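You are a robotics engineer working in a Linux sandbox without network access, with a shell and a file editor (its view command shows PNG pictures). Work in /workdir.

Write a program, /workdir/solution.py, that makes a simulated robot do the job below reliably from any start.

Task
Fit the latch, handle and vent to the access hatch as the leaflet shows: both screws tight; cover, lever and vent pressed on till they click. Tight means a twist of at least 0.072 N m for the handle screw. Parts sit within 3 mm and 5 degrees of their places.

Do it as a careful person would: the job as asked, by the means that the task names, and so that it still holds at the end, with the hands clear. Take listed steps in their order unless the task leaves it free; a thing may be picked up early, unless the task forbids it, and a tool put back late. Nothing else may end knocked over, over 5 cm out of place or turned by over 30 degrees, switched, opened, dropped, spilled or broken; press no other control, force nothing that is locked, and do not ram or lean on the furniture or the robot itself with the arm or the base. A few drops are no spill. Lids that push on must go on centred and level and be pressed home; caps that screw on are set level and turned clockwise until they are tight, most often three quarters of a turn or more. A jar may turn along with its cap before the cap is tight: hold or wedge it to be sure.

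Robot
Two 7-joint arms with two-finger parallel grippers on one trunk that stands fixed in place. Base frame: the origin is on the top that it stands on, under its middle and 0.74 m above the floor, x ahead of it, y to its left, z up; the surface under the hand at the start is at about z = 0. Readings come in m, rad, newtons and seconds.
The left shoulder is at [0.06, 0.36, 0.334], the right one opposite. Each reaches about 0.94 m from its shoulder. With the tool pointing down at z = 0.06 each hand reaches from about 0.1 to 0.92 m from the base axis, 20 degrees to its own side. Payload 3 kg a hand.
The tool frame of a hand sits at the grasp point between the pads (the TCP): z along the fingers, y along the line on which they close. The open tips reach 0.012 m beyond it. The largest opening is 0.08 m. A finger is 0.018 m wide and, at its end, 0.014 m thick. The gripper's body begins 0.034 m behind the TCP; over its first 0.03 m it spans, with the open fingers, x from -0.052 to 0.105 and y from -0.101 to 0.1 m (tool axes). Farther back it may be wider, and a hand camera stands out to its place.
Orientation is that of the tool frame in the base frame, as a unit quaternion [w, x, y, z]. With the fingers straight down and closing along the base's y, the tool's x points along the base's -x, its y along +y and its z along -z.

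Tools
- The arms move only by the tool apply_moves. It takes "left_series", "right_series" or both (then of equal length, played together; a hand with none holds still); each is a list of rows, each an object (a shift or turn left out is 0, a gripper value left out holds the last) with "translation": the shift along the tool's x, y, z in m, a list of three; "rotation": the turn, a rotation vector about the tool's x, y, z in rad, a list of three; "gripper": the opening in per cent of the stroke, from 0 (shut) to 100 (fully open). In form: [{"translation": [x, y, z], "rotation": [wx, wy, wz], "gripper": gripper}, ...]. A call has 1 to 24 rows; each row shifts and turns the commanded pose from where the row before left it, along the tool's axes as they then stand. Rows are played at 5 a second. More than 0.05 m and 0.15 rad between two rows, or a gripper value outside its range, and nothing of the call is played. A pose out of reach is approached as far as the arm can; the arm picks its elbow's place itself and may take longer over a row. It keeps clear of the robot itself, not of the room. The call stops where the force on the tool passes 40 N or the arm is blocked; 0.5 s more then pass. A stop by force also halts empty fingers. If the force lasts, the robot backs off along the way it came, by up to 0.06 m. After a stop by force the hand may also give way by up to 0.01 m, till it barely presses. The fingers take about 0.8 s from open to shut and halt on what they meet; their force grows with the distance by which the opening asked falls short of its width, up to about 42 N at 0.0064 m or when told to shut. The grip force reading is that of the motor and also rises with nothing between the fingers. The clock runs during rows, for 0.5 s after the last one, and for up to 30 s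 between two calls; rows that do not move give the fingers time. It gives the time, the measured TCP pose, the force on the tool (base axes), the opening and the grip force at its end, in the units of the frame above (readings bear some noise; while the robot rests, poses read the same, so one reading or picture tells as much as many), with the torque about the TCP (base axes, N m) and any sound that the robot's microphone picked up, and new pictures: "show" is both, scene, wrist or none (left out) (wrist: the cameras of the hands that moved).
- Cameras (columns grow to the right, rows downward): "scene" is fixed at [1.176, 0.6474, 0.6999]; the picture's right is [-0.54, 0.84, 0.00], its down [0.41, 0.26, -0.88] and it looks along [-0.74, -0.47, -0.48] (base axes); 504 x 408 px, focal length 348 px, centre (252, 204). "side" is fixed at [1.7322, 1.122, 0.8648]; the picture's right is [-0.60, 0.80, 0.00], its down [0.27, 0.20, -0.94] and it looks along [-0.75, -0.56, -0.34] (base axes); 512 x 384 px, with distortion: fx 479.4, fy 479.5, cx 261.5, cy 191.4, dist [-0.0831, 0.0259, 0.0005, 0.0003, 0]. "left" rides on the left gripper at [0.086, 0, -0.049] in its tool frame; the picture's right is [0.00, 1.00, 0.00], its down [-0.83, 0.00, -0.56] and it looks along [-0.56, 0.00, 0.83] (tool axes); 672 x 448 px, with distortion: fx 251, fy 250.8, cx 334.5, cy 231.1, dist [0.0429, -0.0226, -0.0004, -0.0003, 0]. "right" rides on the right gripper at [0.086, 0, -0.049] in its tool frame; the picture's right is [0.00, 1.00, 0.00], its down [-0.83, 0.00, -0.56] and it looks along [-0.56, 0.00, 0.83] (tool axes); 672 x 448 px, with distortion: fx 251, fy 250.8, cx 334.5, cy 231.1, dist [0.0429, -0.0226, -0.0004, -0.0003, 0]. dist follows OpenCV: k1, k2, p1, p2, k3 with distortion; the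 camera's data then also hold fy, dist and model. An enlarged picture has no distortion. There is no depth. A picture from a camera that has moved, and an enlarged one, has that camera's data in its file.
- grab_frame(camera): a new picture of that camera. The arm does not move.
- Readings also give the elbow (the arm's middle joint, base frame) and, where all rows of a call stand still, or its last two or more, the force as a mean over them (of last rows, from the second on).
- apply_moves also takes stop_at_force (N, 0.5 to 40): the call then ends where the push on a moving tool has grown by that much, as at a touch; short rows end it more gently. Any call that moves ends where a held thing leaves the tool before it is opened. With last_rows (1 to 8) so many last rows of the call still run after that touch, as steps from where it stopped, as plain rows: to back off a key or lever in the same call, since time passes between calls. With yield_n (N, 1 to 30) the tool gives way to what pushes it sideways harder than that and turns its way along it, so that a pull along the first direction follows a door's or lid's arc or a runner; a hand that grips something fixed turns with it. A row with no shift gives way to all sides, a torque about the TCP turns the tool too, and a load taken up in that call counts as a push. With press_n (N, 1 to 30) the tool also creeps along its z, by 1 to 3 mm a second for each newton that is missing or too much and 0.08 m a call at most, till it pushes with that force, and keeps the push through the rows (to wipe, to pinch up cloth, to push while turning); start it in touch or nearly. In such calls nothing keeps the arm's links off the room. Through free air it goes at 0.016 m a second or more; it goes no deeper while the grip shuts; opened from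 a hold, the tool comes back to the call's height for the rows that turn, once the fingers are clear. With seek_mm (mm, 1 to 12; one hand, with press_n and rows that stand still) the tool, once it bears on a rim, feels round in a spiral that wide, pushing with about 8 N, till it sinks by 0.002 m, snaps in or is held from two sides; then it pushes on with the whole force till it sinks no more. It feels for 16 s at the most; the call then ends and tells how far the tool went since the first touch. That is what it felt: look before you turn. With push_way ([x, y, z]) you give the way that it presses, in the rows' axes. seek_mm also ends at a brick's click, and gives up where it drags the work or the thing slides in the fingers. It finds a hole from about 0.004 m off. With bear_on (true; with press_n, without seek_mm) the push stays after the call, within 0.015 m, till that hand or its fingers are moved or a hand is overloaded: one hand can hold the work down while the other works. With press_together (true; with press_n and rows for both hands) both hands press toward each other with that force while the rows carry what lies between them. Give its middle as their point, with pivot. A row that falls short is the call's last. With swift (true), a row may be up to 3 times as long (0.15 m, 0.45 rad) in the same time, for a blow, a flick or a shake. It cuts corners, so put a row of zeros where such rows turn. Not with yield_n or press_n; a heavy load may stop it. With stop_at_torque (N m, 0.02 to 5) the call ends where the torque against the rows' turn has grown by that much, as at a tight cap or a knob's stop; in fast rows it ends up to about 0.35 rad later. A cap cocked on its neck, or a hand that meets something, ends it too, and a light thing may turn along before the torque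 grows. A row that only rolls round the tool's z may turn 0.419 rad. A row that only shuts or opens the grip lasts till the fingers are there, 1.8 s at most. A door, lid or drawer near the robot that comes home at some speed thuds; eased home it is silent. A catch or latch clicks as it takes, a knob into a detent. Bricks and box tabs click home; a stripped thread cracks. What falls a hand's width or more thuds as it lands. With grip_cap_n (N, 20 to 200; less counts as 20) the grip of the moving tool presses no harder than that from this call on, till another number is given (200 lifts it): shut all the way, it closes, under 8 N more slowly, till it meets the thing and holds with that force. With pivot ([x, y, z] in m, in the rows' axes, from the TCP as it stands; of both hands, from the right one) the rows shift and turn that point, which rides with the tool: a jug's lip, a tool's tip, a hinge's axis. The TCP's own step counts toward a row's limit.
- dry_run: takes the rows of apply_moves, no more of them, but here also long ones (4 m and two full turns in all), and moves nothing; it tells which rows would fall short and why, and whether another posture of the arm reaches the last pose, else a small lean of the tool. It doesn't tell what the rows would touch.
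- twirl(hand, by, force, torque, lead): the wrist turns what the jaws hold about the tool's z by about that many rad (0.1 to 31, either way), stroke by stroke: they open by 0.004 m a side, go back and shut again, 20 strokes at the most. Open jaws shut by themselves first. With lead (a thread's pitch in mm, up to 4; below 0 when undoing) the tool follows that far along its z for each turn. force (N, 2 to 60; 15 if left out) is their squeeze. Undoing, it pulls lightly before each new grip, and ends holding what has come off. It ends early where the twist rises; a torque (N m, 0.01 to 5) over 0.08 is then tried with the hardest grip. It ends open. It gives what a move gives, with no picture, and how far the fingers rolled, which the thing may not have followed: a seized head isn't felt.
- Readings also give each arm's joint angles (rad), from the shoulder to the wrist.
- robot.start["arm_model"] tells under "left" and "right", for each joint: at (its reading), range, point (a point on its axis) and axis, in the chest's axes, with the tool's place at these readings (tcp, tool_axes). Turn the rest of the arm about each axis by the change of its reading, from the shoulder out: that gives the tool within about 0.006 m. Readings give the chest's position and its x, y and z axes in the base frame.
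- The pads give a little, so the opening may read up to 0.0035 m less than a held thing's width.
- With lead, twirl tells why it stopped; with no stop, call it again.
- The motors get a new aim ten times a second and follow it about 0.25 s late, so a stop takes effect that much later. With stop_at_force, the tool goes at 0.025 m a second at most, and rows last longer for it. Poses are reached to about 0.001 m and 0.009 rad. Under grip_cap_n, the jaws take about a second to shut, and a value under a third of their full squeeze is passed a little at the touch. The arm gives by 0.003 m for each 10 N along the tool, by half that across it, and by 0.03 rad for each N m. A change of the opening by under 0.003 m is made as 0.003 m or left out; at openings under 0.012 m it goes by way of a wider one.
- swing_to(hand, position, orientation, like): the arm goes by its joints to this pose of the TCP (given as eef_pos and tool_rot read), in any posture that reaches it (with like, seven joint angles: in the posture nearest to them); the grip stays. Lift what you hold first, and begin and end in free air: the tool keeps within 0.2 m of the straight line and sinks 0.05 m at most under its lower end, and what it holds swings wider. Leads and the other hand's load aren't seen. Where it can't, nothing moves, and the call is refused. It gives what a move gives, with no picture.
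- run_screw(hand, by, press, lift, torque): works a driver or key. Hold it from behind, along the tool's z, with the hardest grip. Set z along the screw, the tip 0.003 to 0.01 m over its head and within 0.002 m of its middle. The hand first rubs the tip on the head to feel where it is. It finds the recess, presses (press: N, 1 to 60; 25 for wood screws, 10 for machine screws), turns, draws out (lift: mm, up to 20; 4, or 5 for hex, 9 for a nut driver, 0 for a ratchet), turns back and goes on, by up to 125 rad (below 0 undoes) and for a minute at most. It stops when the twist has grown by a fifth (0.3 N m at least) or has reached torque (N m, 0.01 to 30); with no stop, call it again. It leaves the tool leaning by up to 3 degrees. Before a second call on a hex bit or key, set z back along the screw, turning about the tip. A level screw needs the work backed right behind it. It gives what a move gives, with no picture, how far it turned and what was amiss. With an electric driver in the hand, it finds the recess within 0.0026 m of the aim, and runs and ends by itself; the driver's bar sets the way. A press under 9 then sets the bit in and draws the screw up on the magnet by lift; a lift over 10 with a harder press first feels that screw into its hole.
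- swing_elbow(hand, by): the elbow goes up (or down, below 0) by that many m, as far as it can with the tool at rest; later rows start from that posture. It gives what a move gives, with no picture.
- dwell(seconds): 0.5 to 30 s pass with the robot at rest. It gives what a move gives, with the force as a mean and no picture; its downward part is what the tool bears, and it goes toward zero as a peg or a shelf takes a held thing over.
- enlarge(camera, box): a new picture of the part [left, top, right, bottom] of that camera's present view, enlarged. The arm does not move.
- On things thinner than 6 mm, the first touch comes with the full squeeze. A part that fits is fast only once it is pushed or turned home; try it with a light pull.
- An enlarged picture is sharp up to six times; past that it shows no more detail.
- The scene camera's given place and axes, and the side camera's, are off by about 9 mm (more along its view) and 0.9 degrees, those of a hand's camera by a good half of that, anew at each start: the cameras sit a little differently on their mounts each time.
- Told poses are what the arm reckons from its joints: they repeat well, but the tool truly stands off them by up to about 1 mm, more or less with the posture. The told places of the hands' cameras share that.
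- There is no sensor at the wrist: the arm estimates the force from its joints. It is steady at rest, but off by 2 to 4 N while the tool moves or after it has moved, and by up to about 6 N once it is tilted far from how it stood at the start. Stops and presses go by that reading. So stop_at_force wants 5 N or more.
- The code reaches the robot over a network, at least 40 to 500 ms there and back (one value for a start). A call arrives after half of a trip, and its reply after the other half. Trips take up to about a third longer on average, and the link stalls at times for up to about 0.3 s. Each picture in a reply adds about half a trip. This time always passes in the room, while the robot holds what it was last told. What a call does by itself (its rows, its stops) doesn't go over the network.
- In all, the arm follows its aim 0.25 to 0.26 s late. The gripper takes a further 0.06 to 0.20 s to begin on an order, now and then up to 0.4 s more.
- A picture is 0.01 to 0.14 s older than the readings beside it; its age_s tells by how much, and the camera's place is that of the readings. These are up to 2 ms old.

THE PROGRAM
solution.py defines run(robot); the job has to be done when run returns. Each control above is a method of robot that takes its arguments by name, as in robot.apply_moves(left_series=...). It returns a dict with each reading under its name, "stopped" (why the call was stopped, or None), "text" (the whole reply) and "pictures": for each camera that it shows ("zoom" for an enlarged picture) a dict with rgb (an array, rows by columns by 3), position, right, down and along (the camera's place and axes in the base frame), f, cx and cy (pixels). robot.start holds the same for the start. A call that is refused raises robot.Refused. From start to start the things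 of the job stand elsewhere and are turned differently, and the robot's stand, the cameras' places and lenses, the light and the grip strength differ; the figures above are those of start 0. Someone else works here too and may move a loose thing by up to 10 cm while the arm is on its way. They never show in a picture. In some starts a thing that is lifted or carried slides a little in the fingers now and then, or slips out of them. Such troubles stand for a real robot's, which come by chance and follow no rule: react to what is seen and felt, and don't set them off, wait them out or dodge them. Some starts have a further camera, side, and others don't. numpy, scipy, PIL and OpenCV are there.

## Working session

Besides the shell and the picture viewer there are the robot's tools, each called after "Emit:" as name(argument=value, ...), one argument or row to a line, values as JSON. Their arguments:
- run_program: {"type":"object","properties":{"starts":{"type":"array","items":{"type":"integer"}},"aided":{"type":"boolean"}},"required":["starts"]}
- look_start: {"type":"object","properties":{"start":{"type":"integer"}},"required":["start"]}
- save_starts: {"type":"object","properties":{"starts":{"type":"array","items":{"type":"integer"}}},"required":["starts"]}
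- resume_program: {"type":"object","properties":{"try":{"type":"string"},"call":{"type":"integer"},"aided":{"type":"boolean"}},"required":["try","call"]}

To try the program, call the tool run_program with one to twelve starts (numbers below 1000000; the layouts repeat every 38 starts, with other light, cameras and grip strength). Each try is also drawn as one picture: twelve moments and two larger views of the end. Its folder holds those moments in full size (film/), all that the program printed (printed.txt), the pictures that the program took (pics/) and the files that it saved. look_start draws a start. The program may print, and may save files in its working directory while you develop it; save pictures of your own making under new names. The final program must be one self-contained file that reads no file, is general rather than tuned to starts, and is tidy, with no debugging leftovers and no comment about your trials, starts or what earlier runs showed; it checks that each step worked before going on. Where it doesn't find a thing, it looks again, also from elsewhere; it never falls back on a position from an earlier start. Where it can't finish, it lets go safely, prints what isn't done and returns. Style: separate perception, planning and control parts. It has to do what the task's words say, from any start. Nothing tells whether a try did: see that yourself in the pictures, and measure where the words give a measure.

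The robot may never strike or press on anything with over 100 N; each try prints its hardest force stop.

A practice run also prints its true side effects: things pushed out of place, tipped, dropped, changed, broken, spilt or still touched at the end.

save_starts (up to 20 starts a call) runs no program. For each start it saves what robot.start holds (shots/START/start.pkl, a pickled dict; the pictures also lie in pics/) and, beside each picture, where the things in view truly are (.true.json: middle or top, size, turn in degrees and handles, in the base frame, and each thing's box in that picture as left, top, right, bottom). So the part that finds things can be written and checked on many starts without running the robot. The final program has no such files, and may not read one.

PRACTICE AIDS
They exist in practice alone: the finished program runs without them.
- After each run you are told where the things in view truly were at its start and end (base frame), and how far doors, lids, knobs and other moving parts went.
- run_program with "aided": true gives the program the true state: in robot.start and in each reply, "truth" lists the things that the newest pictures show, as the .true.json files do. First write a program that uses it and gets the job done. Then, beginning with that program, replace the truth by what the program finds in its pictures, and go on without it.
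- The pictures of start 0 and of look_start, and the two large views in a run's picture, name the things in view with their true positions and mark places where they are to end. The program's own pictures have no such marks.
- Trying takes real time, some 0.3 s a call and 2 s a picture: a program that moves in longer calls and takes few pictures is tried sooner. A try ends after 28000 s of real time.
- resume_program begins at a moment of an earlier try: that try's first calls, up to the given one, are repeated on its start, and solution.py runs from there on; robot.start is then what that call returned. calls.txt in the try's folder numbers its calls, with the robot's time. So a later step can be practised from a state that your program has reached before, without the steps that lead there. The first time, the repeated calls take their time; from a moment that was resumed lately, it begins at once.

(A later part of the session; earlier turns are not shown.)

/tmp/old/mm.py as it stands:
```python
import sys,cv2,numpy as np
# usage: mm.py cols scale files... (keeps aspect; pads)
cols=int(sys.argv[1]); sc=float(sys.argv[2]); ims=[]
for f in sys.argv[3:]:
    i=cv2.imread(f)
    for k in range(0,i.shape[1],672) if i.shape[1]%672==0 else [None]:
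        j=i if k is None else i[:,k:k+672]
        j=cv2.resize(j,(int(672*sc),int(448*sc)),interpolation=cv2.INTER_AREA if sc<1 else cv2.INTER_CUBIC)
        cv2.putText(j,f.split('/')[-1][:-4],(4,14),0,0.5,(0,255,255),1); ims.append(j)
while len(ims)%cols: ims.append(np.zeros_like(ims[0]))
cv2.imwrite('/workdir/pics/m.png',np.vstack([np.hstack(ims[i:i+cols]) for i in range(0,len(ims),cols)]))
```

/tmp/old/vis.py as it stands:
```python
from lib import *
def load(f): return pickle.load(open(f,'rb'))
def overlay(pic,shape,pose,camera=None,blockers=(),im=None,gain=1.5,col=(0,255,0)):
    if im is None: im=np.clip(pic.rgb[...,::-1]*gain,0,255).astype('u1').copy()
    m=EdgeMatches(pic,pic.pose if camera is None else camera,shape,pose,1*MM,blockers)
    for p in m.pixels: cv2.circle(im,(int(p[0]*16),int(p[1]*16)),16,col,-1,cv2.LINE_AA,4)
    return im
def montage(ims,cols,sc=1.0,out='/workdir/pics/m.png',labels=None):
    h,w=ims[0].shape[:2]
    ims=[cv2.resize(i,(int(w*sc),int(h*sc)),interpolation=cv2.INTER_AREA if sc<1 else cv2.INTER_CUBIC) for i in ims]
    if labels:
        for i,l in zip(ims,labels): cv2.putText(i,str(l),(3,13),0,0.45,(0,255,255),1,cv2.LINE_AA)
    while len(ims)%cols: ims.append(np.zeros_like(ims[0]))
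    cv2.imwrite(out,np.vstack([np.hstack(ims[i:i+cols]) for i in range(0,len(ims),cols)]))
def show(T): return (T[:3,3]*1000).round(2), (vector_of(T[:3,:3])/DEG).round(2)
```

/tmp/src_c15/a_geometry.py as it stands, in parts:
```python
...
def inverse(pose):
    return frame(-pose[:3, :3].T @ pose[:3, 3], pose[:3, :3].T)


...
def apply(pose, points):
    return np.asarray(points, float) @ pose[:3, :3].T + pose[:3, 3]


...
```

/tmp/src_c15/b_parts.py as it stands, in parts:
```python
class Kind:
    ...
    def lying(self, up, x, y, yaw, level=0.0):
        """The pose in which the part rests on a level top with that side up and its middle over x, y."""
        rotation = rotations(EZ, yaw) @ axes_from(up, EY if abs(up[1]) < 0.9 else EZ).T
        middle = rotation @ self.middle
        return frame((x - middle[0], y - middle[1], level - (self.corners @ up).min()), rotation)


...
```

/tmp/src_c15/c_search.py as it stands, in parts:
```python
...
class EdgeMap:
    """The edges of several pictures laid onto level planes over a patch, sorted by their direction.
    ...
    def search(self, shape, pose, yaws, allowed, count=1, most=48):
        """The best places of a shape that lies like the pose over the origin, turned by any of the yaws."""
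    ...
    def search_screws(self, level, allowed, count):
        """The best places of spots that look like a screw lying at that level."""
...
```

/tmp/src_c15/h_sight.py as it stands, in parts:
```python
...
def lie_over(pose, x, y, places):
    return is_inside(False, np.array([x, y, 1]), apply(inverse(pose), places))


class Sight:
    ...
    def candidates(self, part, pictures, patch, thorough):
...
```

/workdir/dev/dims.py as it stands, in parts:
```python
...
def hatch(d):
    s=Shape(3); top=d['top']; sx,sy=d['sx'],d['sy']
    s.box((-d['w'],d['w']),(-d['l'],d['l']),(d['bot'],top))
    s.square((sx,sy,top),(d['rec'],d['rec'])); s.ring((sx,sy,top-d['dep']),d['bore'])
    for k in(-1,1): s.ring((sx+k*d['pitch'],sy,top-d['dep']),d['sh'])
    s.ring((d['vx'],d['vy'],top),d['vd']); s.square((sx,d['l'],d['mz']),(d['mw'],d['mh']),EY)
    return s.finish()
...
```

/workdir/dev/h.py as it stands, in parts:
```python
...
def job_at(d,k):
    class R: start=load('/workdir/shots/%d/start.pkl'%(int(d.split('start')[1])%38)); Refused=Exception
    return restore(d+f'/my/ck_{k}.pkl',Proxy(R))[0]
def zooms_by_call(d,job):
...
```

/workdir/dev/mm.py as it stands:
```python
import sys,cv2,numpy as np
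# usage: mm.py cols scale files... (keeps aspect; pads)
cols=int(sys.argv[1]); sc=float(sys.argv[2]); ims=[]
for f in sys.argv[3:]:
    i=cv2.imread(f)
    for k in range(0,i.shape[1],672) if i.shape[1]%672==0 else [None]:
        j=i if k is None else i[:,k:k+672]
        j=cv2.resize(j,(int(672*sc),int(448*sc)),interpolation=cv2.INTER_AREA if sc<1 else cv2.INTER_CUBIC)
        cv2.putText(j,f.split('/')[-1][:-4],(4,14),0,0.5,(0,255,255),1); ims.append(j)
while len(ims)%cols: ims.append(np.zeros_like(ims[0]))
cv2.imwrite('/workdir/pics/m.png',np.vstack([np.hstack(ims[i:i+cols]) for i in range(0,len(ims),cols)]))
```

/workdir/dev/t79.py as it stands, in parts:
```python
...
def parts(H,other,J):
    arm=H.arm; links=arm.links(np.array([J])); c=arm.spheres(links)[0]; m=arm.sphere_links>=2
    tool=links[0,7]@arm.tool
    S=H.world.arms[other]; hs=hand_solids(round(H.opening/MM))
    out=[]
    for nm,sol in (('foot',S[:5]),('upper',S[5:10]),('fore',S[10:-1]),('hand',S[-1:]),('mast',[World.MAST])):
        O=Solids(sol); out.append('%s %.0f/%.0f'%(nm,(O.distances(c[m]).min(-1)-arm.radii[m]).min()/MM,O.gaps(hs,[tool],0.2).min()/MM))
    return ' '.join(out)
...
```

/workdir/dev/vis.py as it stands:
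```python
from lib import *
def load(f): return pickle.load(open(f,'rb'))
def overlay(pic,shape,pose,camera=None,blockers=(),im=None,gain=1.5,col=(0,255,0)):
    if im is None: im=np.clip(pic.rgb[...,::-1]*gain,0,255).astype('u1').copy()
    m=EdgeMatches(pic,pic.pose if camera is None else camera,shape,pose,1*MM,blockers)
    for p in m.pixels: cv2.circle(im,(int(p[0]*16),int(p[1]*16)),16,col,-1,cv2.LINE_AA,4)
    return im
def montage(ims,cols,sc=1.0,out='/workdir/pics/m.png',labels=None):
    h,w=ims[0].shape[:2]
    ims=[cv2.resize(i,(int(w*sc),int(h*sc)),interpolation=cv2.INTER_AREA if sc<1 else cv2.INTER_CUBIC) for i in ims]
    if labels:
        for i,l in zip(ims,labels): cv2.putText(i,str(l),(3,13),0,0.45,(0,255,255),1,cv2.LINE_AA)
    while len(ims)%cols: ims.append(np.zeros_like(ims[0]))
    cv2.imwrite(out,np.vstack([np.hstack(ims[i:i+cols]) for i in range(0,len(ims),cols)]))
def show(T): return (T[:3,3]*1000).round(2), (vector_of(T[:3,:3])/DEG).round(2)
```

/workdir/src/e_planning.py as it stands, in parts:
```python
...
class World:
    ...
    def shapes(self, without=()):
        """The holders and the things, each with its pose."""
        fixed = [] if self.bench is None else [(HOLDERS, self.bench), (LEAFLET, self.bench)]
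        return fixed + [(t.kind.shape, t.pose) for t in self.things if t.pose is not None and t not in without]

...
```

```bash
cd /workdir; awk '/^STEP 6/,/^STEP 7/' runs/037_start225/log.txt | grep -v -E "review|locate_hatch|driver s0" | cut -c1-170 | sed -n 65,90p; r=runs/037_start225/my; python3 dev/mm.py 2 0.7 $r/075_*.jpg $r/076_*.jpg $r/098_*.jpg $r/143_*.jpg
```

```text
  #544 t973 147 measure_load lever s0.69 sh0.52 d [0.5 0.1 -1.9][0.8 -1.3 0.7]
  #544 t973 148 measure_load lever s0.70 sh0.50 d [-0.7 -0.2 0.9][1.6 -5.0 0.9]
  #544 t973 gap 43.9
  #546 t978 149 measure_load lever s0.82 sh0.48 d [-0.1 -0.0 -0.1][0.1 -1.6 0.2]
  #546 t978 150 measure_load lever s0.81 sh0.48 d [1.4 0.1 -2.4][0.2 -0.7 0.2]
  #548 t979 151 measure_load lever s0.84 sh0.47 d [-0.0 -0.0 -0.0][0.1 -1.0 0.1]
  #548 t979 152 measure_load lever s0.83 sh0.48 d [1.3 0.1 -2.1][0.2 0.5 0.1]
  #550 t983 LETGO lever lean 34 F [1.7 -0.3 3.2] at [246.7 117.9 11.6][-69.7 69.9 -71.4]
  #559 t1002 153 confirm screw s0.06 sh1.00 d [0.7 -12.6 -0.0][-0.0 0.0 -178.3]
  #559 t1002 154 confirm screw s0.07 sh1.00 d [0.5 0.4 0.1][2.0 0.2 -0.3]
  #600 t1064 156 confirm screw s0.77 sh1.00 d [0.0 1.2 0.1][0.0 -0.1 1.7]
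  #600 t1064 TAKE second screw lean 22 open 36 nudged tcp [9.3 -0.0 3.9]
  #603 t1078 157 glance screw s0.77 sh1.00 d [0.1 0.1 0.9][0.0 -0.0 -0.1]
  #608 t1088 158 measure_load screw s0.72 sh0.76 d [3.1 -0.5 0.4][-26.1 4.1 -7.7]
  #608 t1088 159 measure_load screw s0.74 sh0.77 d [-3.6 0.2 -3.3][-0.4 48.3 -0.7]
  #608 t1088 gap 8.1
REFUSED swing_to {'hand': '', 'position': [0.59, 0.164, 0.101], 'orientation': [0.22, -0.029, 0.975, 0.024], 'like': [0.225, 0.404, 0.047, 2.261, -1.263, 0.199, 1.542]} f
  #612 t1094 160 measure_load screw s0.80 sh0.84 d [3.8 -0.7 -0.3][2.5 1.9 0.6]
  #612 t1094 161 measure_load screw s0.81 sh0.83 d [-3.7 -0.1 -3.3][-0.0 48.4 0.5]
  #614 t1098 LETGO second screw lean 26 F [1.7 0.0 3.5] at [73.2 55.3 59.5][-106.7 -25.1 -115.8]
  #621 t1107 162 confirm screw s0.74 sh1.00 d [-0.5 0.1 -0.0][0.1 -0.1 8.3]
  #621 t1107 TAKE second screw lean 46 open 17  tcp [8.7 0.0 5.6]
  #623 t1112 163 glance screw s0.82 sh1.00 d [-0.3 -0.4 -0.1][0.0 -0.0 0.2]
  #628 t1119 164 measure_load screw s0.89 sh0.75 d [4.6 0.6 -0.1][-0.4 0.1 -0.6]
  #628 t1119 165 measure_load screw s0.89 sh0.75 d [5.4 -0.0 0.8][0.0 47.9 0.1]
  #628 t1119 gap 7.9
```

View /workdir/pics/m.png

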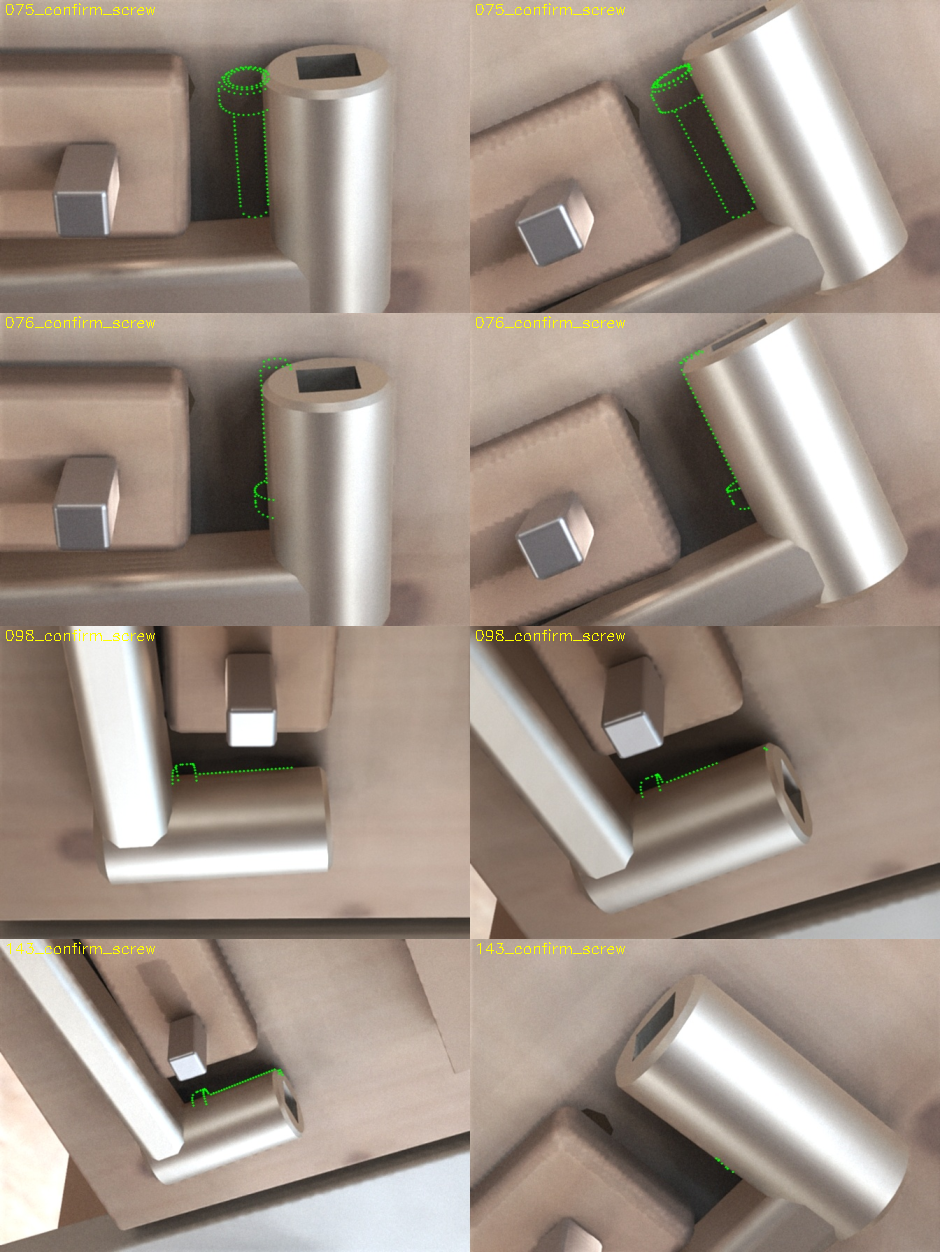

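```bash
cd /workdir; grep -n -B3 -A12 "merit" src/c_perception.py | sed -n 1,75p; grep -n -A62 "^def search_part" src/c_search.py
```

```text
207-        found, self.count = counts.sum(0)
208-        self.score, self.evidence = found / max(self.count, 8), found - 0.5 * self.count
209-        self.share = max(m.share for m in final)
210:        self.merit = self.score * min(1.0, 0.4 + self.share)
211-
212-    @property
213-    def pose(self):
214-        return rigid(twisted(self.pivot, self.state[:6]) @ self.first_pose)
215-
216-    @property
217-    def mount_change(self):
218-        return twisted(np.eye(4), self.state[6:12])
219-
220-    def camera(self, index):
221-        own = self.state[12 + 6 * self.stations[index]:][:6]
222-        return self.pictures[index].pose @ self.mount_change @ twisted(np.eye(4), own)
309:def search_part(kind, pictures, bench, patch, known, levels, thorough):
310-    """Fits of the part at the likeliest places in a patch of the bench, the best first.
311-
312-    Each level is a height, a test of the places at which a part can lie at that height, and whether
313-    the ground is even there. On even ground a screw shows better as a spot than by its edges.
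314-    """
315-    cell = 1 * MM if kind is SCREW else np.clip(kind.radius / 18, 1.5 * MM, 3 * MM)
316-    edges, found = EdgeMap(pictures, bench, patch, cell, known), []
317-    places = apply(bench, np.dstack([edges.grid, np.zeros(edges.size[::-1])]))
318-    for height, can_lie, is_even in levels:
319-        allowed = np.array([can_lie(row) for row in places])
320-        if kind is SCREW and is_even:
321-            found += [(score, pose, True, score - 0.6) for score, pose in edges.search_screws(height, allowed, 4)
322-                      if score > 0.35]
323-            continue
324-        least, doubt = (0.16, 0.12) if kind is SCREW else (0.2, 0)
325-        for up, raised, is_flat in attitudes(kind, thorough) if allowed.any() else ():
326-            period = 2 * math.pi / (kind.turns if abs(up[2]) == 1 else 1)
327-            yaws = [0] if kind.is_round and abs(up[2]) == 1 else np.arange(0, period, 1.6 * cell / kind.radius)
328-            found += [(score, pose, is_flat, 0.03 * is_flat - doubt) for score, pose in edges.search(
329-                kind.shape, kind.lying(up, 0, 0, 0, height + raised), yaws, allowed, 2 if is_flat else 1) if score > least]
330-    fits = []
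331-    for _, pose, is_flat, bonus in sorted(found, key=lambda item: -item[0])[:12]:
332-        fits.append(best_fit(pictures, kind.shape, [pose], LYING_SPREAD if is_flat else PROPPED_SPREAD,
333-                             (3 if is_flat or kind is SCREW else 8) * MM, edges.known))
334-        fits[-1].merit += bonus
335-    return sorted(fits, key=lambda fit: -fit.merit)
336-
337-
338-LYING_SPREAD = spread(2, 2, 0.2, 0.3, 0.3, 4)
339-PROPPED_SPREAD = spread(5, 5, 5, 14, 14, 7)
340-STANDING_SPREAD = spread(2, 2, 0.5, 2, 2, 8)
341-DROOPING_SPREAD = spread(1, 1, 1.5, 2, 2, 3)
342-GLANCE_SPREAD = spread(1, 1, 0.7, 0, 0, 3)
343-SEATED_SPREAD = spread(1.5, 1.5, 3, 2, 2, 2)
344-COCKED_SPREAD = spread(2.5, 2.5, 4, 7, 7, 3)
345-NUDGED_SPREAD = spread(2, 2, 1, 5, 3, 8)
346-SLID_SPREAD = spread(5, 0.5, 5, 3, 12, 3)
347-HELD_SPREAD = collections.defaultdict(lambda: spread(1, 0.3, 0.7, 0.5, 1, 1), {
348-    LEVER: spread(1, 0.4, 1, 2, 2, 2), SPINDLE: spread(1, 0.3, 0.7, 1, 2, 2)})
349-
350-
351-def resting_like(world, kind, pose):
352-    """The poses near the given one in which a part rests flat on the bench or on the hatch."""
353-    middle, up = apply(pose, kind.middle), pose[2, :3]
354-    spin = turn(EZ, math.atan2(up[1], up[0]) if kind.is_round and abs(up[2]) < 0.7 else 0)
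355-    pose = pose @ spin
356-    up = max(kind.ups[:1] if kind is SCREW else kind.ups, key=lambda up: up @ pose[2, :3])
357-    plain = kind.lying(up, *middle[:2], 0, HATCH_TOP if apply(pose, kind.corners)[:, 2].min() > 0.04 else 0)
358-    yaw = yaw_of(pose @ inverse(plain))
359-    turns = (0, 15, -15, 180) if kind is SCREW else (0,)
360-    return [frame(middle) @ turn(EZ, yaw + angle * DEG) @ frame(-middle) @ plain for angle in turns]
```

```bash
cd /workdir; grep -h "confirm screw" runs/03[4-7]_*/log.txt | awk '{print $6,$7}' | sed 's/sh//; s/s//' | python3 -c "
import sys,numpy as np
a=np.loadtxt(sys.stdin); 
for lo,hi in ((0,.5),(.5,.7),(.7,.9),(.9,1.01)):
    s=a[(a[:,1]>=lo)&(a[:,1]<hi),0]; print(lo,hi,len(s),np.histogram(s,np.arange(0.4,0.96,0.05))[0])
"; echo; awk '/^STEP 6/,/^STEP 7/' runs/037_start218/log.txt | grep -v -E "review" | cut -c1-150 | head -44
```

```text
0 0.5 5 [0 0 0 0 0 1 2 2 0 0 0]
0.5 0.7 7 [0 0 0 0 2 1 2 0 0 0 0]
0.7 0.9 0 [0 0 0 0 0 0 0 0 0 0 0]
0.9 1.01 181 [ 0  1  6  8 13 13 29 56 34  3  0]

STEP 6 fit the second screw real 594
  #215 t437 73 confirm screw s0.05 sh1.00 d [13.7 1.0 0.0][0.0 0.0 -179.7]
  #215 t437 74 confirm screw s0.04 sh1.00 d [-5.3 -3.4 0.1][0.2 1.9 0.8]
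  #225 t462 75 locate_hatch hatch s0.92 sh0.80 d [-0.6 -0.3 0.0][0.0 -0.0 0.1]
  #255 t517 76 confirm screw s0.86 sh1.00 d [-0.2 0.3 0.1][0.1 0.1 -0.2]
  #255 t517 MAKEWAY second screw False
  #255 t517 DRAG [260.1 32.8 -0.0][0.0 -0.0 -3.0] -> [305.1 32.8 -0.0][0.0 -0.0 -3.0]
  #258 t529 77 refit_hatch hatch s0.97 sh0.27 d [-0.1 -0.1 0.0][-0.0 0.0 -0.0]
  #268 t551 78 locate_hatch hatch s0.87 sh0.83 d [-1.0 -0.5 0.0][-0.0 0.0 0.1]
  #274 t564 79 confirm screw s0.82 sh1.00 d [-0.1 -0.2 0.1][0.2 0.1 -0.2]
  #274 t564 TAKE second screw lean 14 open 60 nudged tcp [9.4 0.0 0.5]
  #277 t578 80 glance screw s0.86 sh1.00 d [0.1 0.2 0.1][0.0 0.0 -0.1]
  #283 t597 81 measure_load screw s0.50 sh0.09 d [0.3 0.7 -0.2][0.7 -1.7 1.1]
  #283 t597 82 measure_load screw s0.48 sh0.11 d [2.6 -0.1 5.1][0.0 50.5 0.1]
  #283 t597 gap 3.1
  #285 t602 83 measure_load screw s0.44 sh0.09 d [1.8 0.6 0.1][0.1 1.1 0.1]
  #285 t602 84 measure_load screw s0.42 sh0.09 d [6.0 0.0 6.4][-0.0 80.6 -0.0]
  #287 t607 REPLY row 8 (left hand): touch as was asked; the commanded pose no  z 69.3 F [-0.1 -0.6 0.2]
  #287 t607 LETGO second screw lean 16 F [-0.1 -0.6 0.2] at [60.8 58.5 62.5][-42.7 -73.9 -49.0]
  #295 t620 85 confirm screw s0.33 sh1.00 d [1.8 -6.0 -0.0][-0.0 -0.0 14.8]
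  #295 t620 86 confirm screw s0.34 sh1.00 d [1.2 -5.8 -0.3][-5.2 -2.4 2.9]
  #305 t642 87 locate_hatch hatch s0.91 sh0.81 d [-0.1 0.2 0.0][0.0 -0.0 -0.0]
  #334 t700 88 confirm screw s0.39 sh0.64 d [-13.1 7.6 -0.1][-0.1 0.0 -179.4]
  #334 t700 89 confirm screw s0.18 sh1.00 d [-1.4 2.5 0.4][1.3 4.7 -0.7]
  #338 t712 90 locate_hatch hatch s0.90 sh0.83 d [-0.1 -0.1 -0.0][-0.0 0.0 -0.0]
Trouble while trying to fit the second screw: the second screw was not found.
  #367 t774 91 locate_hatch hatch s0.91 sh0.81 d [0.1 0.0 0.0][0.0 -0.0 0.0]
  #377 t799 92 confirm screw s0.77 sh1.00 d [0.2 -0.0 -0.1][0.1 -0.1 -1.2]
  #377 t799 TAKE second screw lean 46 open 17  tcp [8.7 0.0 5.6]
  #380 t806 93 glance screw s0.90 sh1.00 d [0.7 0.5 -0.7][0.0 -0.0 0.3]
  #385 t816 94 measure_load screw s0.91 sh0.71 d [3.7 0.5 -0.0][1.3 -0.2 -0.5]
  #385 t816 95 measure_load screw s0.91 sh0.71 d [5.4 -0.0 0.5][0.1 47.9 -0.1]
  #385 t816 gap 7.8
  #388 t822 96 measure_load screw s0.89 sh0.73 d [3.0 0.6 -0.0][0.3 0.0 -0.0]
  #388 t822 97 measure_load screw s0.89 sh0.73 d [5.4 -0.0 0.4][0.0 48.0 0.1]
  #389 t822 98 refit_hatch plate s0.74 sh0.67 d [0.4 -0.2 -0.0][-0.0 -0.0 -0.1]
  #391 t826 99 measure_load screw s0.90 sh0.72 d [3.0 0.6 -0.1][-0.0 0.1 0.0]
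  #391 t826 100 measure_load screw s0.90 sh0.73 d [5.4 -0.0 0.4][0.0 48.0 0.1]
  #392 t826 101 refit_hatch plate s0.76 sh0.61 d [0.0 -0.3 -0.0][-0.0 -0.0 -0.0]
  #396 t833 102 measure_load screw s0.89 sh0.73 d [3.0 0.6 -0.0][0.0 0.0 0.1]
  #396 t833 103 measure_load screw s0.89 sh0.73 d [5.4 0.0 0.4][-0.0 48.0 0.1]
  #397 t836 LETGO second screw lean 38 F [-1.0 0.1 3.5] at [-42.6 38.5 71.1][-0.2 0.3 -60.2]
  #404 t848 104 refit_hatch plate s0.84 sh0.60 d [-0.2 0.7 -0.0][0.0 0.0 -0.1]
  #404 t848 105 inspect screw s0.81 sh0.76 d [0.0 -0.0 5.2][0.3 -0.0 0.0]
```

```bash
cd /workdir; r=runs/037_start218/my; python3 dev/mm.py 3 0.6 $r/079_*.jpg $r/080_*.jpg $r/081_*.jpg $r/084_*.jpg $r/085_*.jpg $r/092_*.jpg; grep -n -A32 "^def fit_held_screw" src/c_search.py
```

```text
257:def fit_held_screw(picture, poses, closing, blockers):
258-    """Finds the head of a pinched screw first, and then how far the shank has swung about it."""
259-    def pivot_of(pose):
260-        top = apply(pose, SCREW_TOP)
261-        return frame(top, axes_from(top - place_of(picture.pose), closing))
262-
263-    def best_of(twists, poses, reach):
264-        starts = [twisted(pivot_of(pose), twist) @ pose for pose in poses for twist in twists]
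265-        return best_fit([picture], SCREW.shape, starts, spread(1, 0.7, 0.2, 4, 8, 4), reach, blockers, 0,
266-                        pivot_of(poses[0]), "evidence")
267-
268-    fit = best_of([(x * MM, y * MM, 0, 0, 0, 0) for x in np.arange(-3, 3.1, 0.75) for y in (-0.6, 0, 0.6)], poses, 1.2 * MM)
269-    swung = best_of([(0, 0, 0, 0, pitch * DEG, 0) for pitch in range(-48, 49, 6)], [fit.pose], 1.2 * MM)
270-    return swung if swung.evidence > fit.evidence + 1 else fit
271-
272-
273-def fits_at_seat(kind, pictures, home, guess, blockers):
274-    """The believable fits of a part that was left at its seat, where it should be at home."""
275-    least = 0.5
276-    if kind is SCREW:
277-        upright = [shift(z=out * MM) for out in range(0, 15, 2)]
278-        tipped = [shift(z=-5 * MM) @ turn(bearing(around * DEG, 90 * DEG), 11 * DEG) @ shift(z=(5 + out) * MM)
279-                  for around in range(0, 360, 60) for out in (5, 8.5, 12)]
280-        fits = [best_fit(pictures, kind.shape, [home @ start for start in starts], spread(0.7, 0.7, 1, 4, 4, 0), 1.5 * MM,
281-                         blockers, 0, frame(place_of(home))) for starts in (upright, tipped)]
282-        fits[1].merit -= 0.05
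283-        # An empty hole looks much like a head, so the screw has to fit better than the hole does.
284-        least = max(0.55, best_fit(pictures, SCREW_HOLE, [home], spread(0.5, 0.5, 0.2, 0, 0, 0), 1 * MM, blockers).merit)
285-    else:
286-        fits = [best_fit(pictures, kind.shape, [home, guess], SEATED_SPREAD, 3 * MM, blockers, 2)]
287-    if max(fit.merit for fit in fits) < 0.7:
288-        fits.append(best_fit(pictures, kind.shape, [guess, home], COCKED_SPREAD, 5 * MM, blockers, 8))
289-        fits[-1].merit -= 0.05
```

View /workdir/pics/m.png

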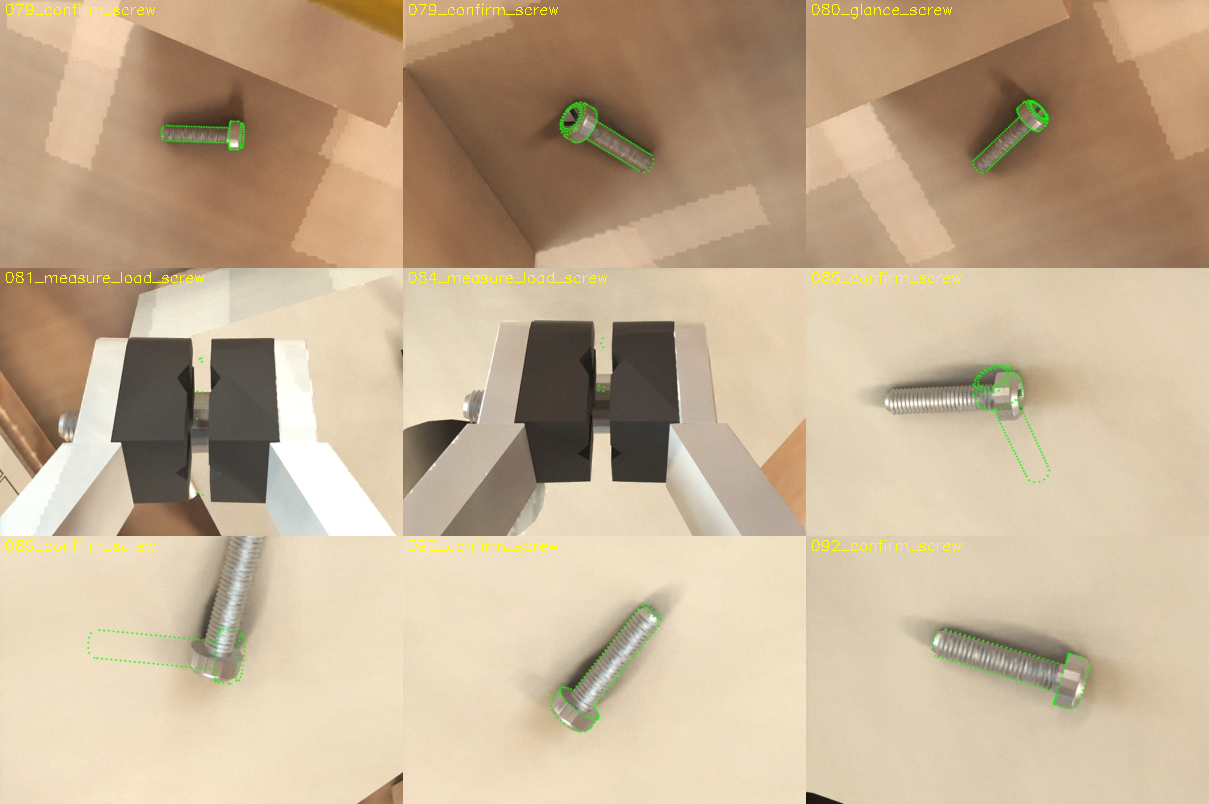

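```bash
cd /workdir; grep -n -A118 "^class EdgeMap" src/c_search.py; sed -n 1,60p dev/h.py | grep -n -A12 "def zooms_by_call\|def job_at"; sed -n 293,378p runs/037_start218/calls.txt | cut -c1-60 | grep -v "swing\|apply" | awk '{printf "%s ", $1} END {print ""}'
```

```text
42:class EdgeMap:
43-    """The edges of several pictures laid onto level planes over a patch, sorted by their direction.
44-
45-    Edges at a plane's height fall together in all pictures. The patch is given in the origin's axes.
46-    """
47-
48-    DIRECTIONS = 8
49-    LAYER = 4 * MM
50-
51-    def __init__(self, pictures, origin, patch, cell, known=()):
52-        self.pictures, self.origin, self.cell = pictures, origin, cell
53-        self.known = [solid for shape, pose in known for solid in shape.placed(pose)]
54-        self.edges = [unexplained_edges(picture, known) for picture in pictures]
55-        self.low = np.array(patch[0], float)
56-        self.size = np.ceil((patch[1] - self.low) / cell).astype(int) + 1
57-        self.grid = np.stack(np.meshgrid(*(np.arange(n) for n in self.size)), -1) * cell + self.low
58-        self.layers = {}
59-
60-    def cells(self, picture, directions, height):
61-        """Where rays from the camera meet the plane."""
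62-        eye = apply(inverse(self.origin), place_of(picture.pose))
63-        ways = directions @ self.origin[:3, :3]
64-        return (eye[:2] + ways[:, :2] * (height - eye[2]) / np.minimum(ways[:, 2:], -0.05) - self.low) / self.cell
65-
66-    def seen(self, picture, height):
67-        """Which cells of the plane a picture shows."""
68-        def paint(directions, value):
69-            hull = cv2.convexHull(self.cells(picture, directions, height).astype(np.float32))
70-            cv2.fillConvexPoly(mask, np.round(hull * 8).astype(np.int32), value, shift=3)
71-
72-        mask = np.zeros(self.size[::-1], np.uint8)
73-        paint(picture.ray(np.array([(0, 0), (1, 0), (1, 1), (0, 1)]) * (picture.size - 9) + 4), 1)
74-        for solid in [*self.known, *picture.in_the_way]:
75-            corners = outline_of(solid)
76-            if corners[:, 2].max() > height + 1 * MM:
77-                corners[:, 2] = np.maximum(corners[:, 2], height)
78-                paint(unit(corners - place_of(picture.pose)), 0)
79-        return cv2.erode(mask, np.ones((3, 3), np.uint8))
80-
81-    def layer(self, index):
82-        if index not in self.layers:
83-            height = index * self.LAYER
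84-            total = np.zeros((*self.size[::-1], self.DIRECTIONS), np.float32)
85-            count = np.zeros(self.size[::-1], np.float32)
86-            for picture, (pixels, further, belief) in zip(self.pictures, self.edges):
87-                mask = self.seen(picture, height)
88-                x, y, w, h = cv2.boundingRect(mask)
89-                if w * h:
90-                    at, to = (self.cells(picture, picture.ray(p), height) - (x, y) for p in (pixels, further))
91-                    keep = np.all((at > 0) & (at < (w - 1, h - 1)), 1)
92-                    angles = np.arctan2(*(to - at)[keep].T[::-1]) * self.DIRECTIONS / math.pi
93-                    columns, rows = np.round(at[keep]).astype(int).T
94-                    found = np.zeros((h, w, self.DIRECTIONS), np.float32)
95-                    for near in (np.floor(angles), np.floor(angles) + 1):
96-                        np.maximum.at(found, (rows, columns, near.astype(int) % self.DIRECTIONS),
97-                                      (belief[keep] * np.minimum(2 - 2 * np.abs(angles - near), 1)).astype(np.float32))
98-                    found = 0.3 * found + 0.7 * cv2.dilate(found, np.ones((3, 3), np.uint8))
99-                    total[y:y + h, x:x + w] += found * mask[y:y + h, x:x + w, None]
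100-                    count += mask
101-            mean = total / (count[..., None] + 0.4)
102-            clutter = cv2.blur(mean.mean(2), (9, 9))
103-            self.layers[index] = np.ascontiguousarray((mean - clutter[..., None]).transpose(2, 0, 1))
104-        return self.layers[index]
105-
106-    def scores(self, points, tangents, weights):
107-        """How well edge points match the map, for each cell that their origin may lie over."""
108-        scores = np.zeros(self.size[::-1], np.float32)
109-        directions = np.round(np.arctan2(tangents[:, 1], tangents[:, 0]) * self.DIRECTIONS / math.pi).astype(int)
110-        steps = np.round(points / (self.cell, self.cell, self.LAYER)).astype(int)
111-        w, h = self.size
112-        for (x, y, z), direction, weight in zip(steps, directions % self.DIRECTIONS, weights / weights.sum()):
113-            into = scores[max(-y, 0):h - max(y, 0), max(-x, 0):w - max(x, 0)]
114-            cv2.scaleAdd(self.layer(z)[direction, max(y, 0):h + min(y, 0), max(x, 0):w + min(x, 0)], weight, into, into)
115-        return scores
116-
117-    def search(self, shape, pose, yaws, allowed, count=1, most=48):
118-        """The best places of a shape that lies like the pose over the origin, turned by any of the yaws."""
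119-        points, tangents, _, weights = visible_edges(shape, apply(inverse(pose), (0.01, 0.02, 3)))
120-        chosen = np.unique(np.linspace(0, len(points) - 1, most).round().astype(int))
121-        points, tangents, weights = apply(pose, points[chosen]), tangents[chosen] @ pose[:3, :3].T, weights[chosen]
122-        best, best_yaw = np.full(self.size[::-1], -1, np.float32), np.zeros(self.size[::-1], np.float32)
123-        for yaw in yaws:
124-            rotation = rotations(EZ, yaw)
125-            scores = self.scores(points @ rotation.T, tangents @ rotation.T, weights)
126-            best_yaw[scores > best] = yaw
127-            np.maximum(best, scores, out=best)
128-        return self.peaks(best, best_yaw, pose, allowed, count)
129-
130-    def peaks(self, best, best_yaw, pose, allowed, count):
131-        best, found = np.where(allowed, best, np.float32(-1)), []
132-        for _ in range(count):
133-            _, score, _, cell = cv2.minMaxLoc(best)
134-            x, y = self.low + np.array(cell) * self.cell
135-            found.append((score, self.origin @ flat(x, y, 0, best_yaw[cell[::-1]]) @ pose))
136-            cv2.circle(best, cell, round(14 * MM / self.cell), -1, -1)
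137-        return found
138-
139-    def spots(self, height):
140-        """How much each cell of a plane stands out from its surroundings, in all pictures that show it."""
141-        total, count = np.zeros((2, *self.size[::-1]), np.float32)
142-        width = 2 * round(13 * MM / self.cell) + 1
143-        for picture in self.pictures:
144-            mask = self.seen(picture, height)
145-            x, y, w, h = cv2.boundingRect(mask)
146-            if w * h:
147-                points = np.dstack([self.grid[y:y + h, x:x + w], np.full((h, w), height)])
148-                tones = sample(picture.tones, picture.project(apply(self.origin, points))[0])
149-                levels = np.clip((tones - (2, -1, -1)) * (70, 110, 110), 0, 255)
150-                step = (levels - cv2.medianBlur(levels.astype(np.uint8), width)) / (70, 110, 110)
151-                contrast = np.clip(-step[..., 1] / 0.3, 0, 0.75) + np.clip(np.abs(step[..., 0]) / 0.9, 0, 0.6)
152-                total[y:y + h, x:x + w] += np.minimum(contrast, 1) * mask[y:y + h, x:x + w]
153-                count += mask
154-        return total / (count + 0.3)
155-
156-    def search_screws(self, level, allowed, count):
157-        """The best places of spots that look like a screw lying at that level."""
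158-        spots = cv2.GaussianBlur(self.spots(level + 3 * MM), (0, 0), 0.6 * MM / self.cell)
159-        lying = SCREW.lying(SCREW.ups[0], 0, 0, 0, level)
160-        axis = unit(lying[:3, 2] * (1, 1, 0))
295 297 299 301 303 305 307 309 311 313 315 317 319 321 323 325 327 330 332 334 336 338 340 342 344 346 348 350 352 354 357 359 361 363 365 367 369 371 373 375 377 
```

```bash
cd /workdir/dev; sed -n 160,175p ../src/c_search.py; grep -n -A14 "def zooms_by_call" h.py; grep -n -A10 "def job_at" h.py; ls t7[0-5].py; grep -l "candidates" t*.py | tail -3; cat $(grep -l "candidates" t*.py | tail -1) | head -30
```

```text
        axis = unit(lying[:3, 2] * (1, 1, 0))
        basis = np.array([axis, np.cross(EZ, axis)]) * MM

        def mean_at(rotation, places):
            steps = np.round(np.array(places) @ basis @ rotation.T / self.cell).astype(int) + margin
            return sum(padded[y:y + self.size[1], x:x + self.size[0]] for x, y, _ in steps) / len(places)

        margin = round(22 * MM / self.cell)
        padded = np.pad(spots, margin)
        best, best_yaw = np.full((2, *self.size[::-1]), -1, np.float32)
        for yaw in np.arange(36) * 10 * DEG:
            rotation = rotations(EZ, yaw)
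            inner = [mean_at(rotation, [(x + dx, 0) for dx in (-2.5, 0, 2.5)]) for x in (-8.5, 0, 8)]
            head = mean_at(rotation, [(10.5, -3.2), (10.5, 3.2)]) - mean_at(rotation, [(-10.5, -3.6), (-10.5, 3.6)])
            ends = [mean_at(rotation, [(side * x, y) for x in (17, 19) for y in (-1, 1)]) for side in (-1, 1)]
            sides = [mean_at(rotation, [(x, side * 7.5) for x in (-11, -6, -1, 4)]) for side in (-1, 1)]
65:def zooms_by_call(d,job):
66-    calls=[int(l.split()[0]) for l in open(d+'/calls.txt') if 'enlarge' in l and l.split()[0].isdigit()]
67-    F=sorted(glob.glob(d+'/pics/*_zoom.json'),key=lambda f:int(os.path.basename(f).split('_')[0]))
68-    off=np.median(getattr(job.hand,'camera_shifts',[np.zeros(3)]),0)
69-    class D(dict):
70-        def __missing__(s,c):
71-            f=F[calls.index(c)]; j=json.load(open(f)); j['position']=j['position']-off
72-            s[c]=Picture(dict(j,rgb=cv2.imread(f[:-4]+'png')[...,::-1]),job.hand.mount); return s[c]
73-    return D()
62:def job_at(d,k):
63-    class R: start=load('/workdir/shots/%d/start.pkl'%(int(d.split('start')[1])%38)); Refused=Exception
64-    return restore(d+f'/my/ck_{k}.pkl',Proxy(R))[0]
65-def zooms_by_call(d,job):
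66-    calls=[int(l.split()[0]) for l in open(d+'/calls.txt') if 'enlarge' in l and l.split()[0].isdigit()]
67-    F=sorted(glob.glob(d+'/pics/*_zoom.json'),key=lambda f:int(os.path.basename(f).split('_')[0]))
68-    off=np.median(getattr(job.hand,'camera_shifts',[np.zeros(3)]),0)
69-    class D(dict):
70-        def __missing__(s,c):
71-            f=F[calls.index(c)]; j=json.load(open(f)); j['position']=j['position']-off
72-            s[c]=Picture(dict(j,rgb=cv2.imread(f[:-4]+'png')[...,::-1]),job.hand.mount); return s[c]
t70.py
t71.py
t72.py
t73.py
t74.py
t75.py
t73.py
t75.py
exec(open('t73.py').read().split('for a,b in')[0])
pics=[Z[c] for c in calls if 302<c<=308]
fit=S.candidates(part,[Z[c] for c in calls if 308<c<=334],S.PATCH,False)[0]
part.pose=fit.pose
rests=resting_like(w,SCREW,fit.pose); print(S.match(part,pics,rests,LYING_SPREAD,4*MM,3).merit, S.match(part,pics,[fit.pose],.6*PROPPED_SPREAD,4*MM,8).merit)
w.mishaps=[]; t0=time.time()
seat=Choice(seat_accesses(L,part)); r=plan_fetch(L,part,lambda:rank_stopovers(L,part,seat),seat); print(r and (r.cost,np.arccos(-r.tool[2,2])/DEG,r.opening,r.is_nudged,place_of(inverse(r.held))),time.time()-t0)
```

```bash
cd /workdir/dev; cat > t83.py <<'E'
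from h import *
d='/workdir/runs/037_start218'; job=job_at(d,7); w=job.world; S=job.sight; Z=zooms_by_call(d,job)
part=w.parts[5]; part.fitted=False; part.pose=None
mid=apply(w.hatch.pose,(0.061,0.058,0.06)); x,y,_=apply(inverse(w.bench),mid)
def test(name,pics,patch):
    t0=time.time(); fits=S.candidates(part,pics,patch,False)
    print(name,'%.1fs'%(time.time()-t0),[(round(f.merit,2),round(f.score,2),(apply(inverse(w.hatch.pose),apply(f.pose,SCREW.middle))/MM).round().tolist()) for f in fits[:3]])
    E=EdgeMap(pics,w.bench,patch,MM,w.shapes([part])); places=apply(w.bench,np.dstack([E.grid,np.zeros(E.size[::-1])]))
    allowed=lie_over(w.hatch.pose,0.125,0.095,places)
    print('   spots',[(round(s,2),(apply(inverse(w.hatch.pose),apply(p,SCREW.middle))/MM).round().tolist()) for s,p in E.search_screws(HATCH_TOP,allowed,2)])
    print('   edges',[(round(s,2),(apply(inverse(w.hatch.pose),apply(p,SCREW.middle))/MM).round().tolist()) for s,p in E.search(SCREW.shape,SCREW.lying(SCREW.ups[0],0,0,0,HATCH_TOP),np.arange(0,6.28,1.6*MM/SCREW.radius),allowed,2)])
box=lambda r:np.clip([(x-r,y-r),(x+r,y+r)],*S.PATCH)
test('close',[Z[293],Z[295]],box(0.04))
test('narrow',[Z[c] for c in (297,299,301)],box(0.13))
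test('wide',[Z[c] for c in (307,309,311,313,315,317,319,321,323,325,327,330)],S.PATCH)
test('narrow2',[Z[c] for c in (369,371,373)],box(0.13))
cv2.imwrite('/workdir/pics/m.png',np.hstack([cv2.imread(sorted(glob.glob(d+'/pics/*_zoom.png'),key=lambda f:int(os.path.basename(f).split('_')[0]))[i]) for i in [[int(l.split()[0]) for l in open(d+'/calls.txt') if 'enlarge' in l and l.split()[0].isdigit()].index(c) for c in (297,299,301)]]))
E
python3 t83.py
```

```text
Traceback (most recent call last):
  File "/workdir/dev/t83.py", line 13, in <module>
    test('close',[Z[293],Z[295]],box(0.04))
                  ~^^^^^
  File "/workdir/dev/h.py", line 71, in __missing__
    f=F[calls.index(c)]; j=json.load(open(f)); j['position']=j['position']-off
        ~~~~~~~~~~~^^^
ValueError: 293 is not in list
```

View /workdir/pics/m.png

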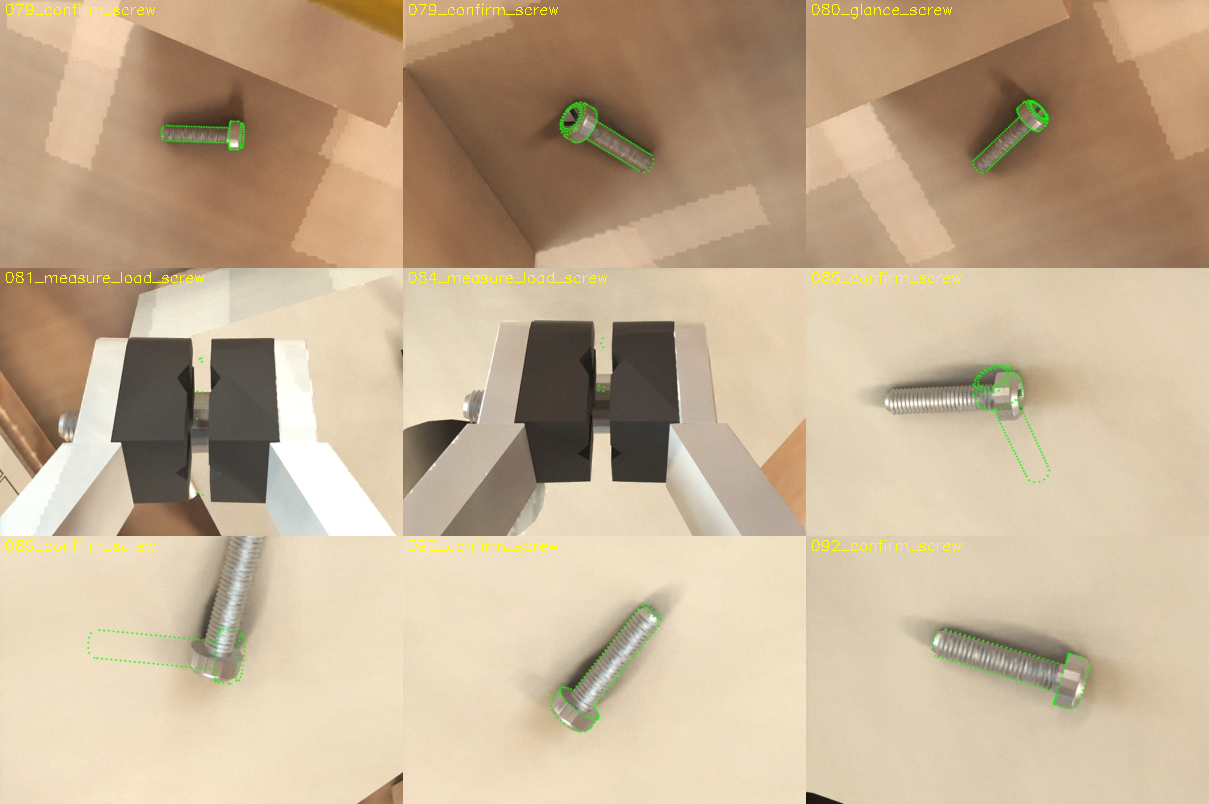

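```bash
cd /workdir/dev; sed -i 's/Z\[293\],Z\[295\]/Z[295],Z[297]/; s/(297,299,301)/(299,301,303)/g; s/(307,309,311,313,315,317,319,321,323,325,327,330)/(309,311,313,315,317,319,321,323,325,327,330,332)/; s/(369,371,373)/(371,373,375)/' t83.py; python3 t83.py
```

```text
close 0.2s [(np.float64(0.61), np.float64(0.72), [54.0, 47.0, 59.0])]
   spots [(0.49, [56.0, 48.0, 59.0]), (0.16, [70.0, 47.0, 59.0])]
   edges [(0.25, [55.0, 46.0, 59.0]), (0.1, [73.0, 55.0, 59.0])]
narrow 1.0s [(np.float64(0.33), np.float64(0.48), [66.0, 129.0, 4.0]), (np.float64(0.22), np.float64(0.38), [45.0, 130.0, 4.0]), (np.float64(0.2), np.float64(0.4), [64.0, -2.0, 59.0])]
   spots [(0.41, [65.0, -2.0, 59.0]), (0.32, [82.0, -22.0, 59.0])]
   edges [(0.29, [55.0, 47.0, 59.0]), (0.14, [-31.0, 43.0, 59.0])]
wide 4.1s [(np.float64(0.31), np.float64(0.44), [263.0, -119.0, 4.0]), (np.float64(0.31), np.float64(0.53), [55.0, 46.0, 59.0]), (np.float64(0.28), np.float64(0.43), [257.0, -13.0, 4.0])]
   spots [(0.38, [56.0, 47.0, 59.0]), (0.35, [55.0, -4.0, 59.0])]
   edges [(0.27, [56.0, -94.0, 59.0]), (0.27, [-55.0, -95.0, 59.0])]
narrow2 1.1s [(np.float64(0.55), np.float64(0.68), [55.0, 46.0, 59.0]), (np.float64(0.27), np.float64(0.47), [168.0, 160.0, 4.0])]
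   spots [(0.46, [55.0, 46.0, 59.0]), (0.33, [71.0, -40.0, 59.0])]
   edges [(0.26, [54.0, 44.0, 59.0]), (0.15, [-30.0, 35.0, 59.0])]
```

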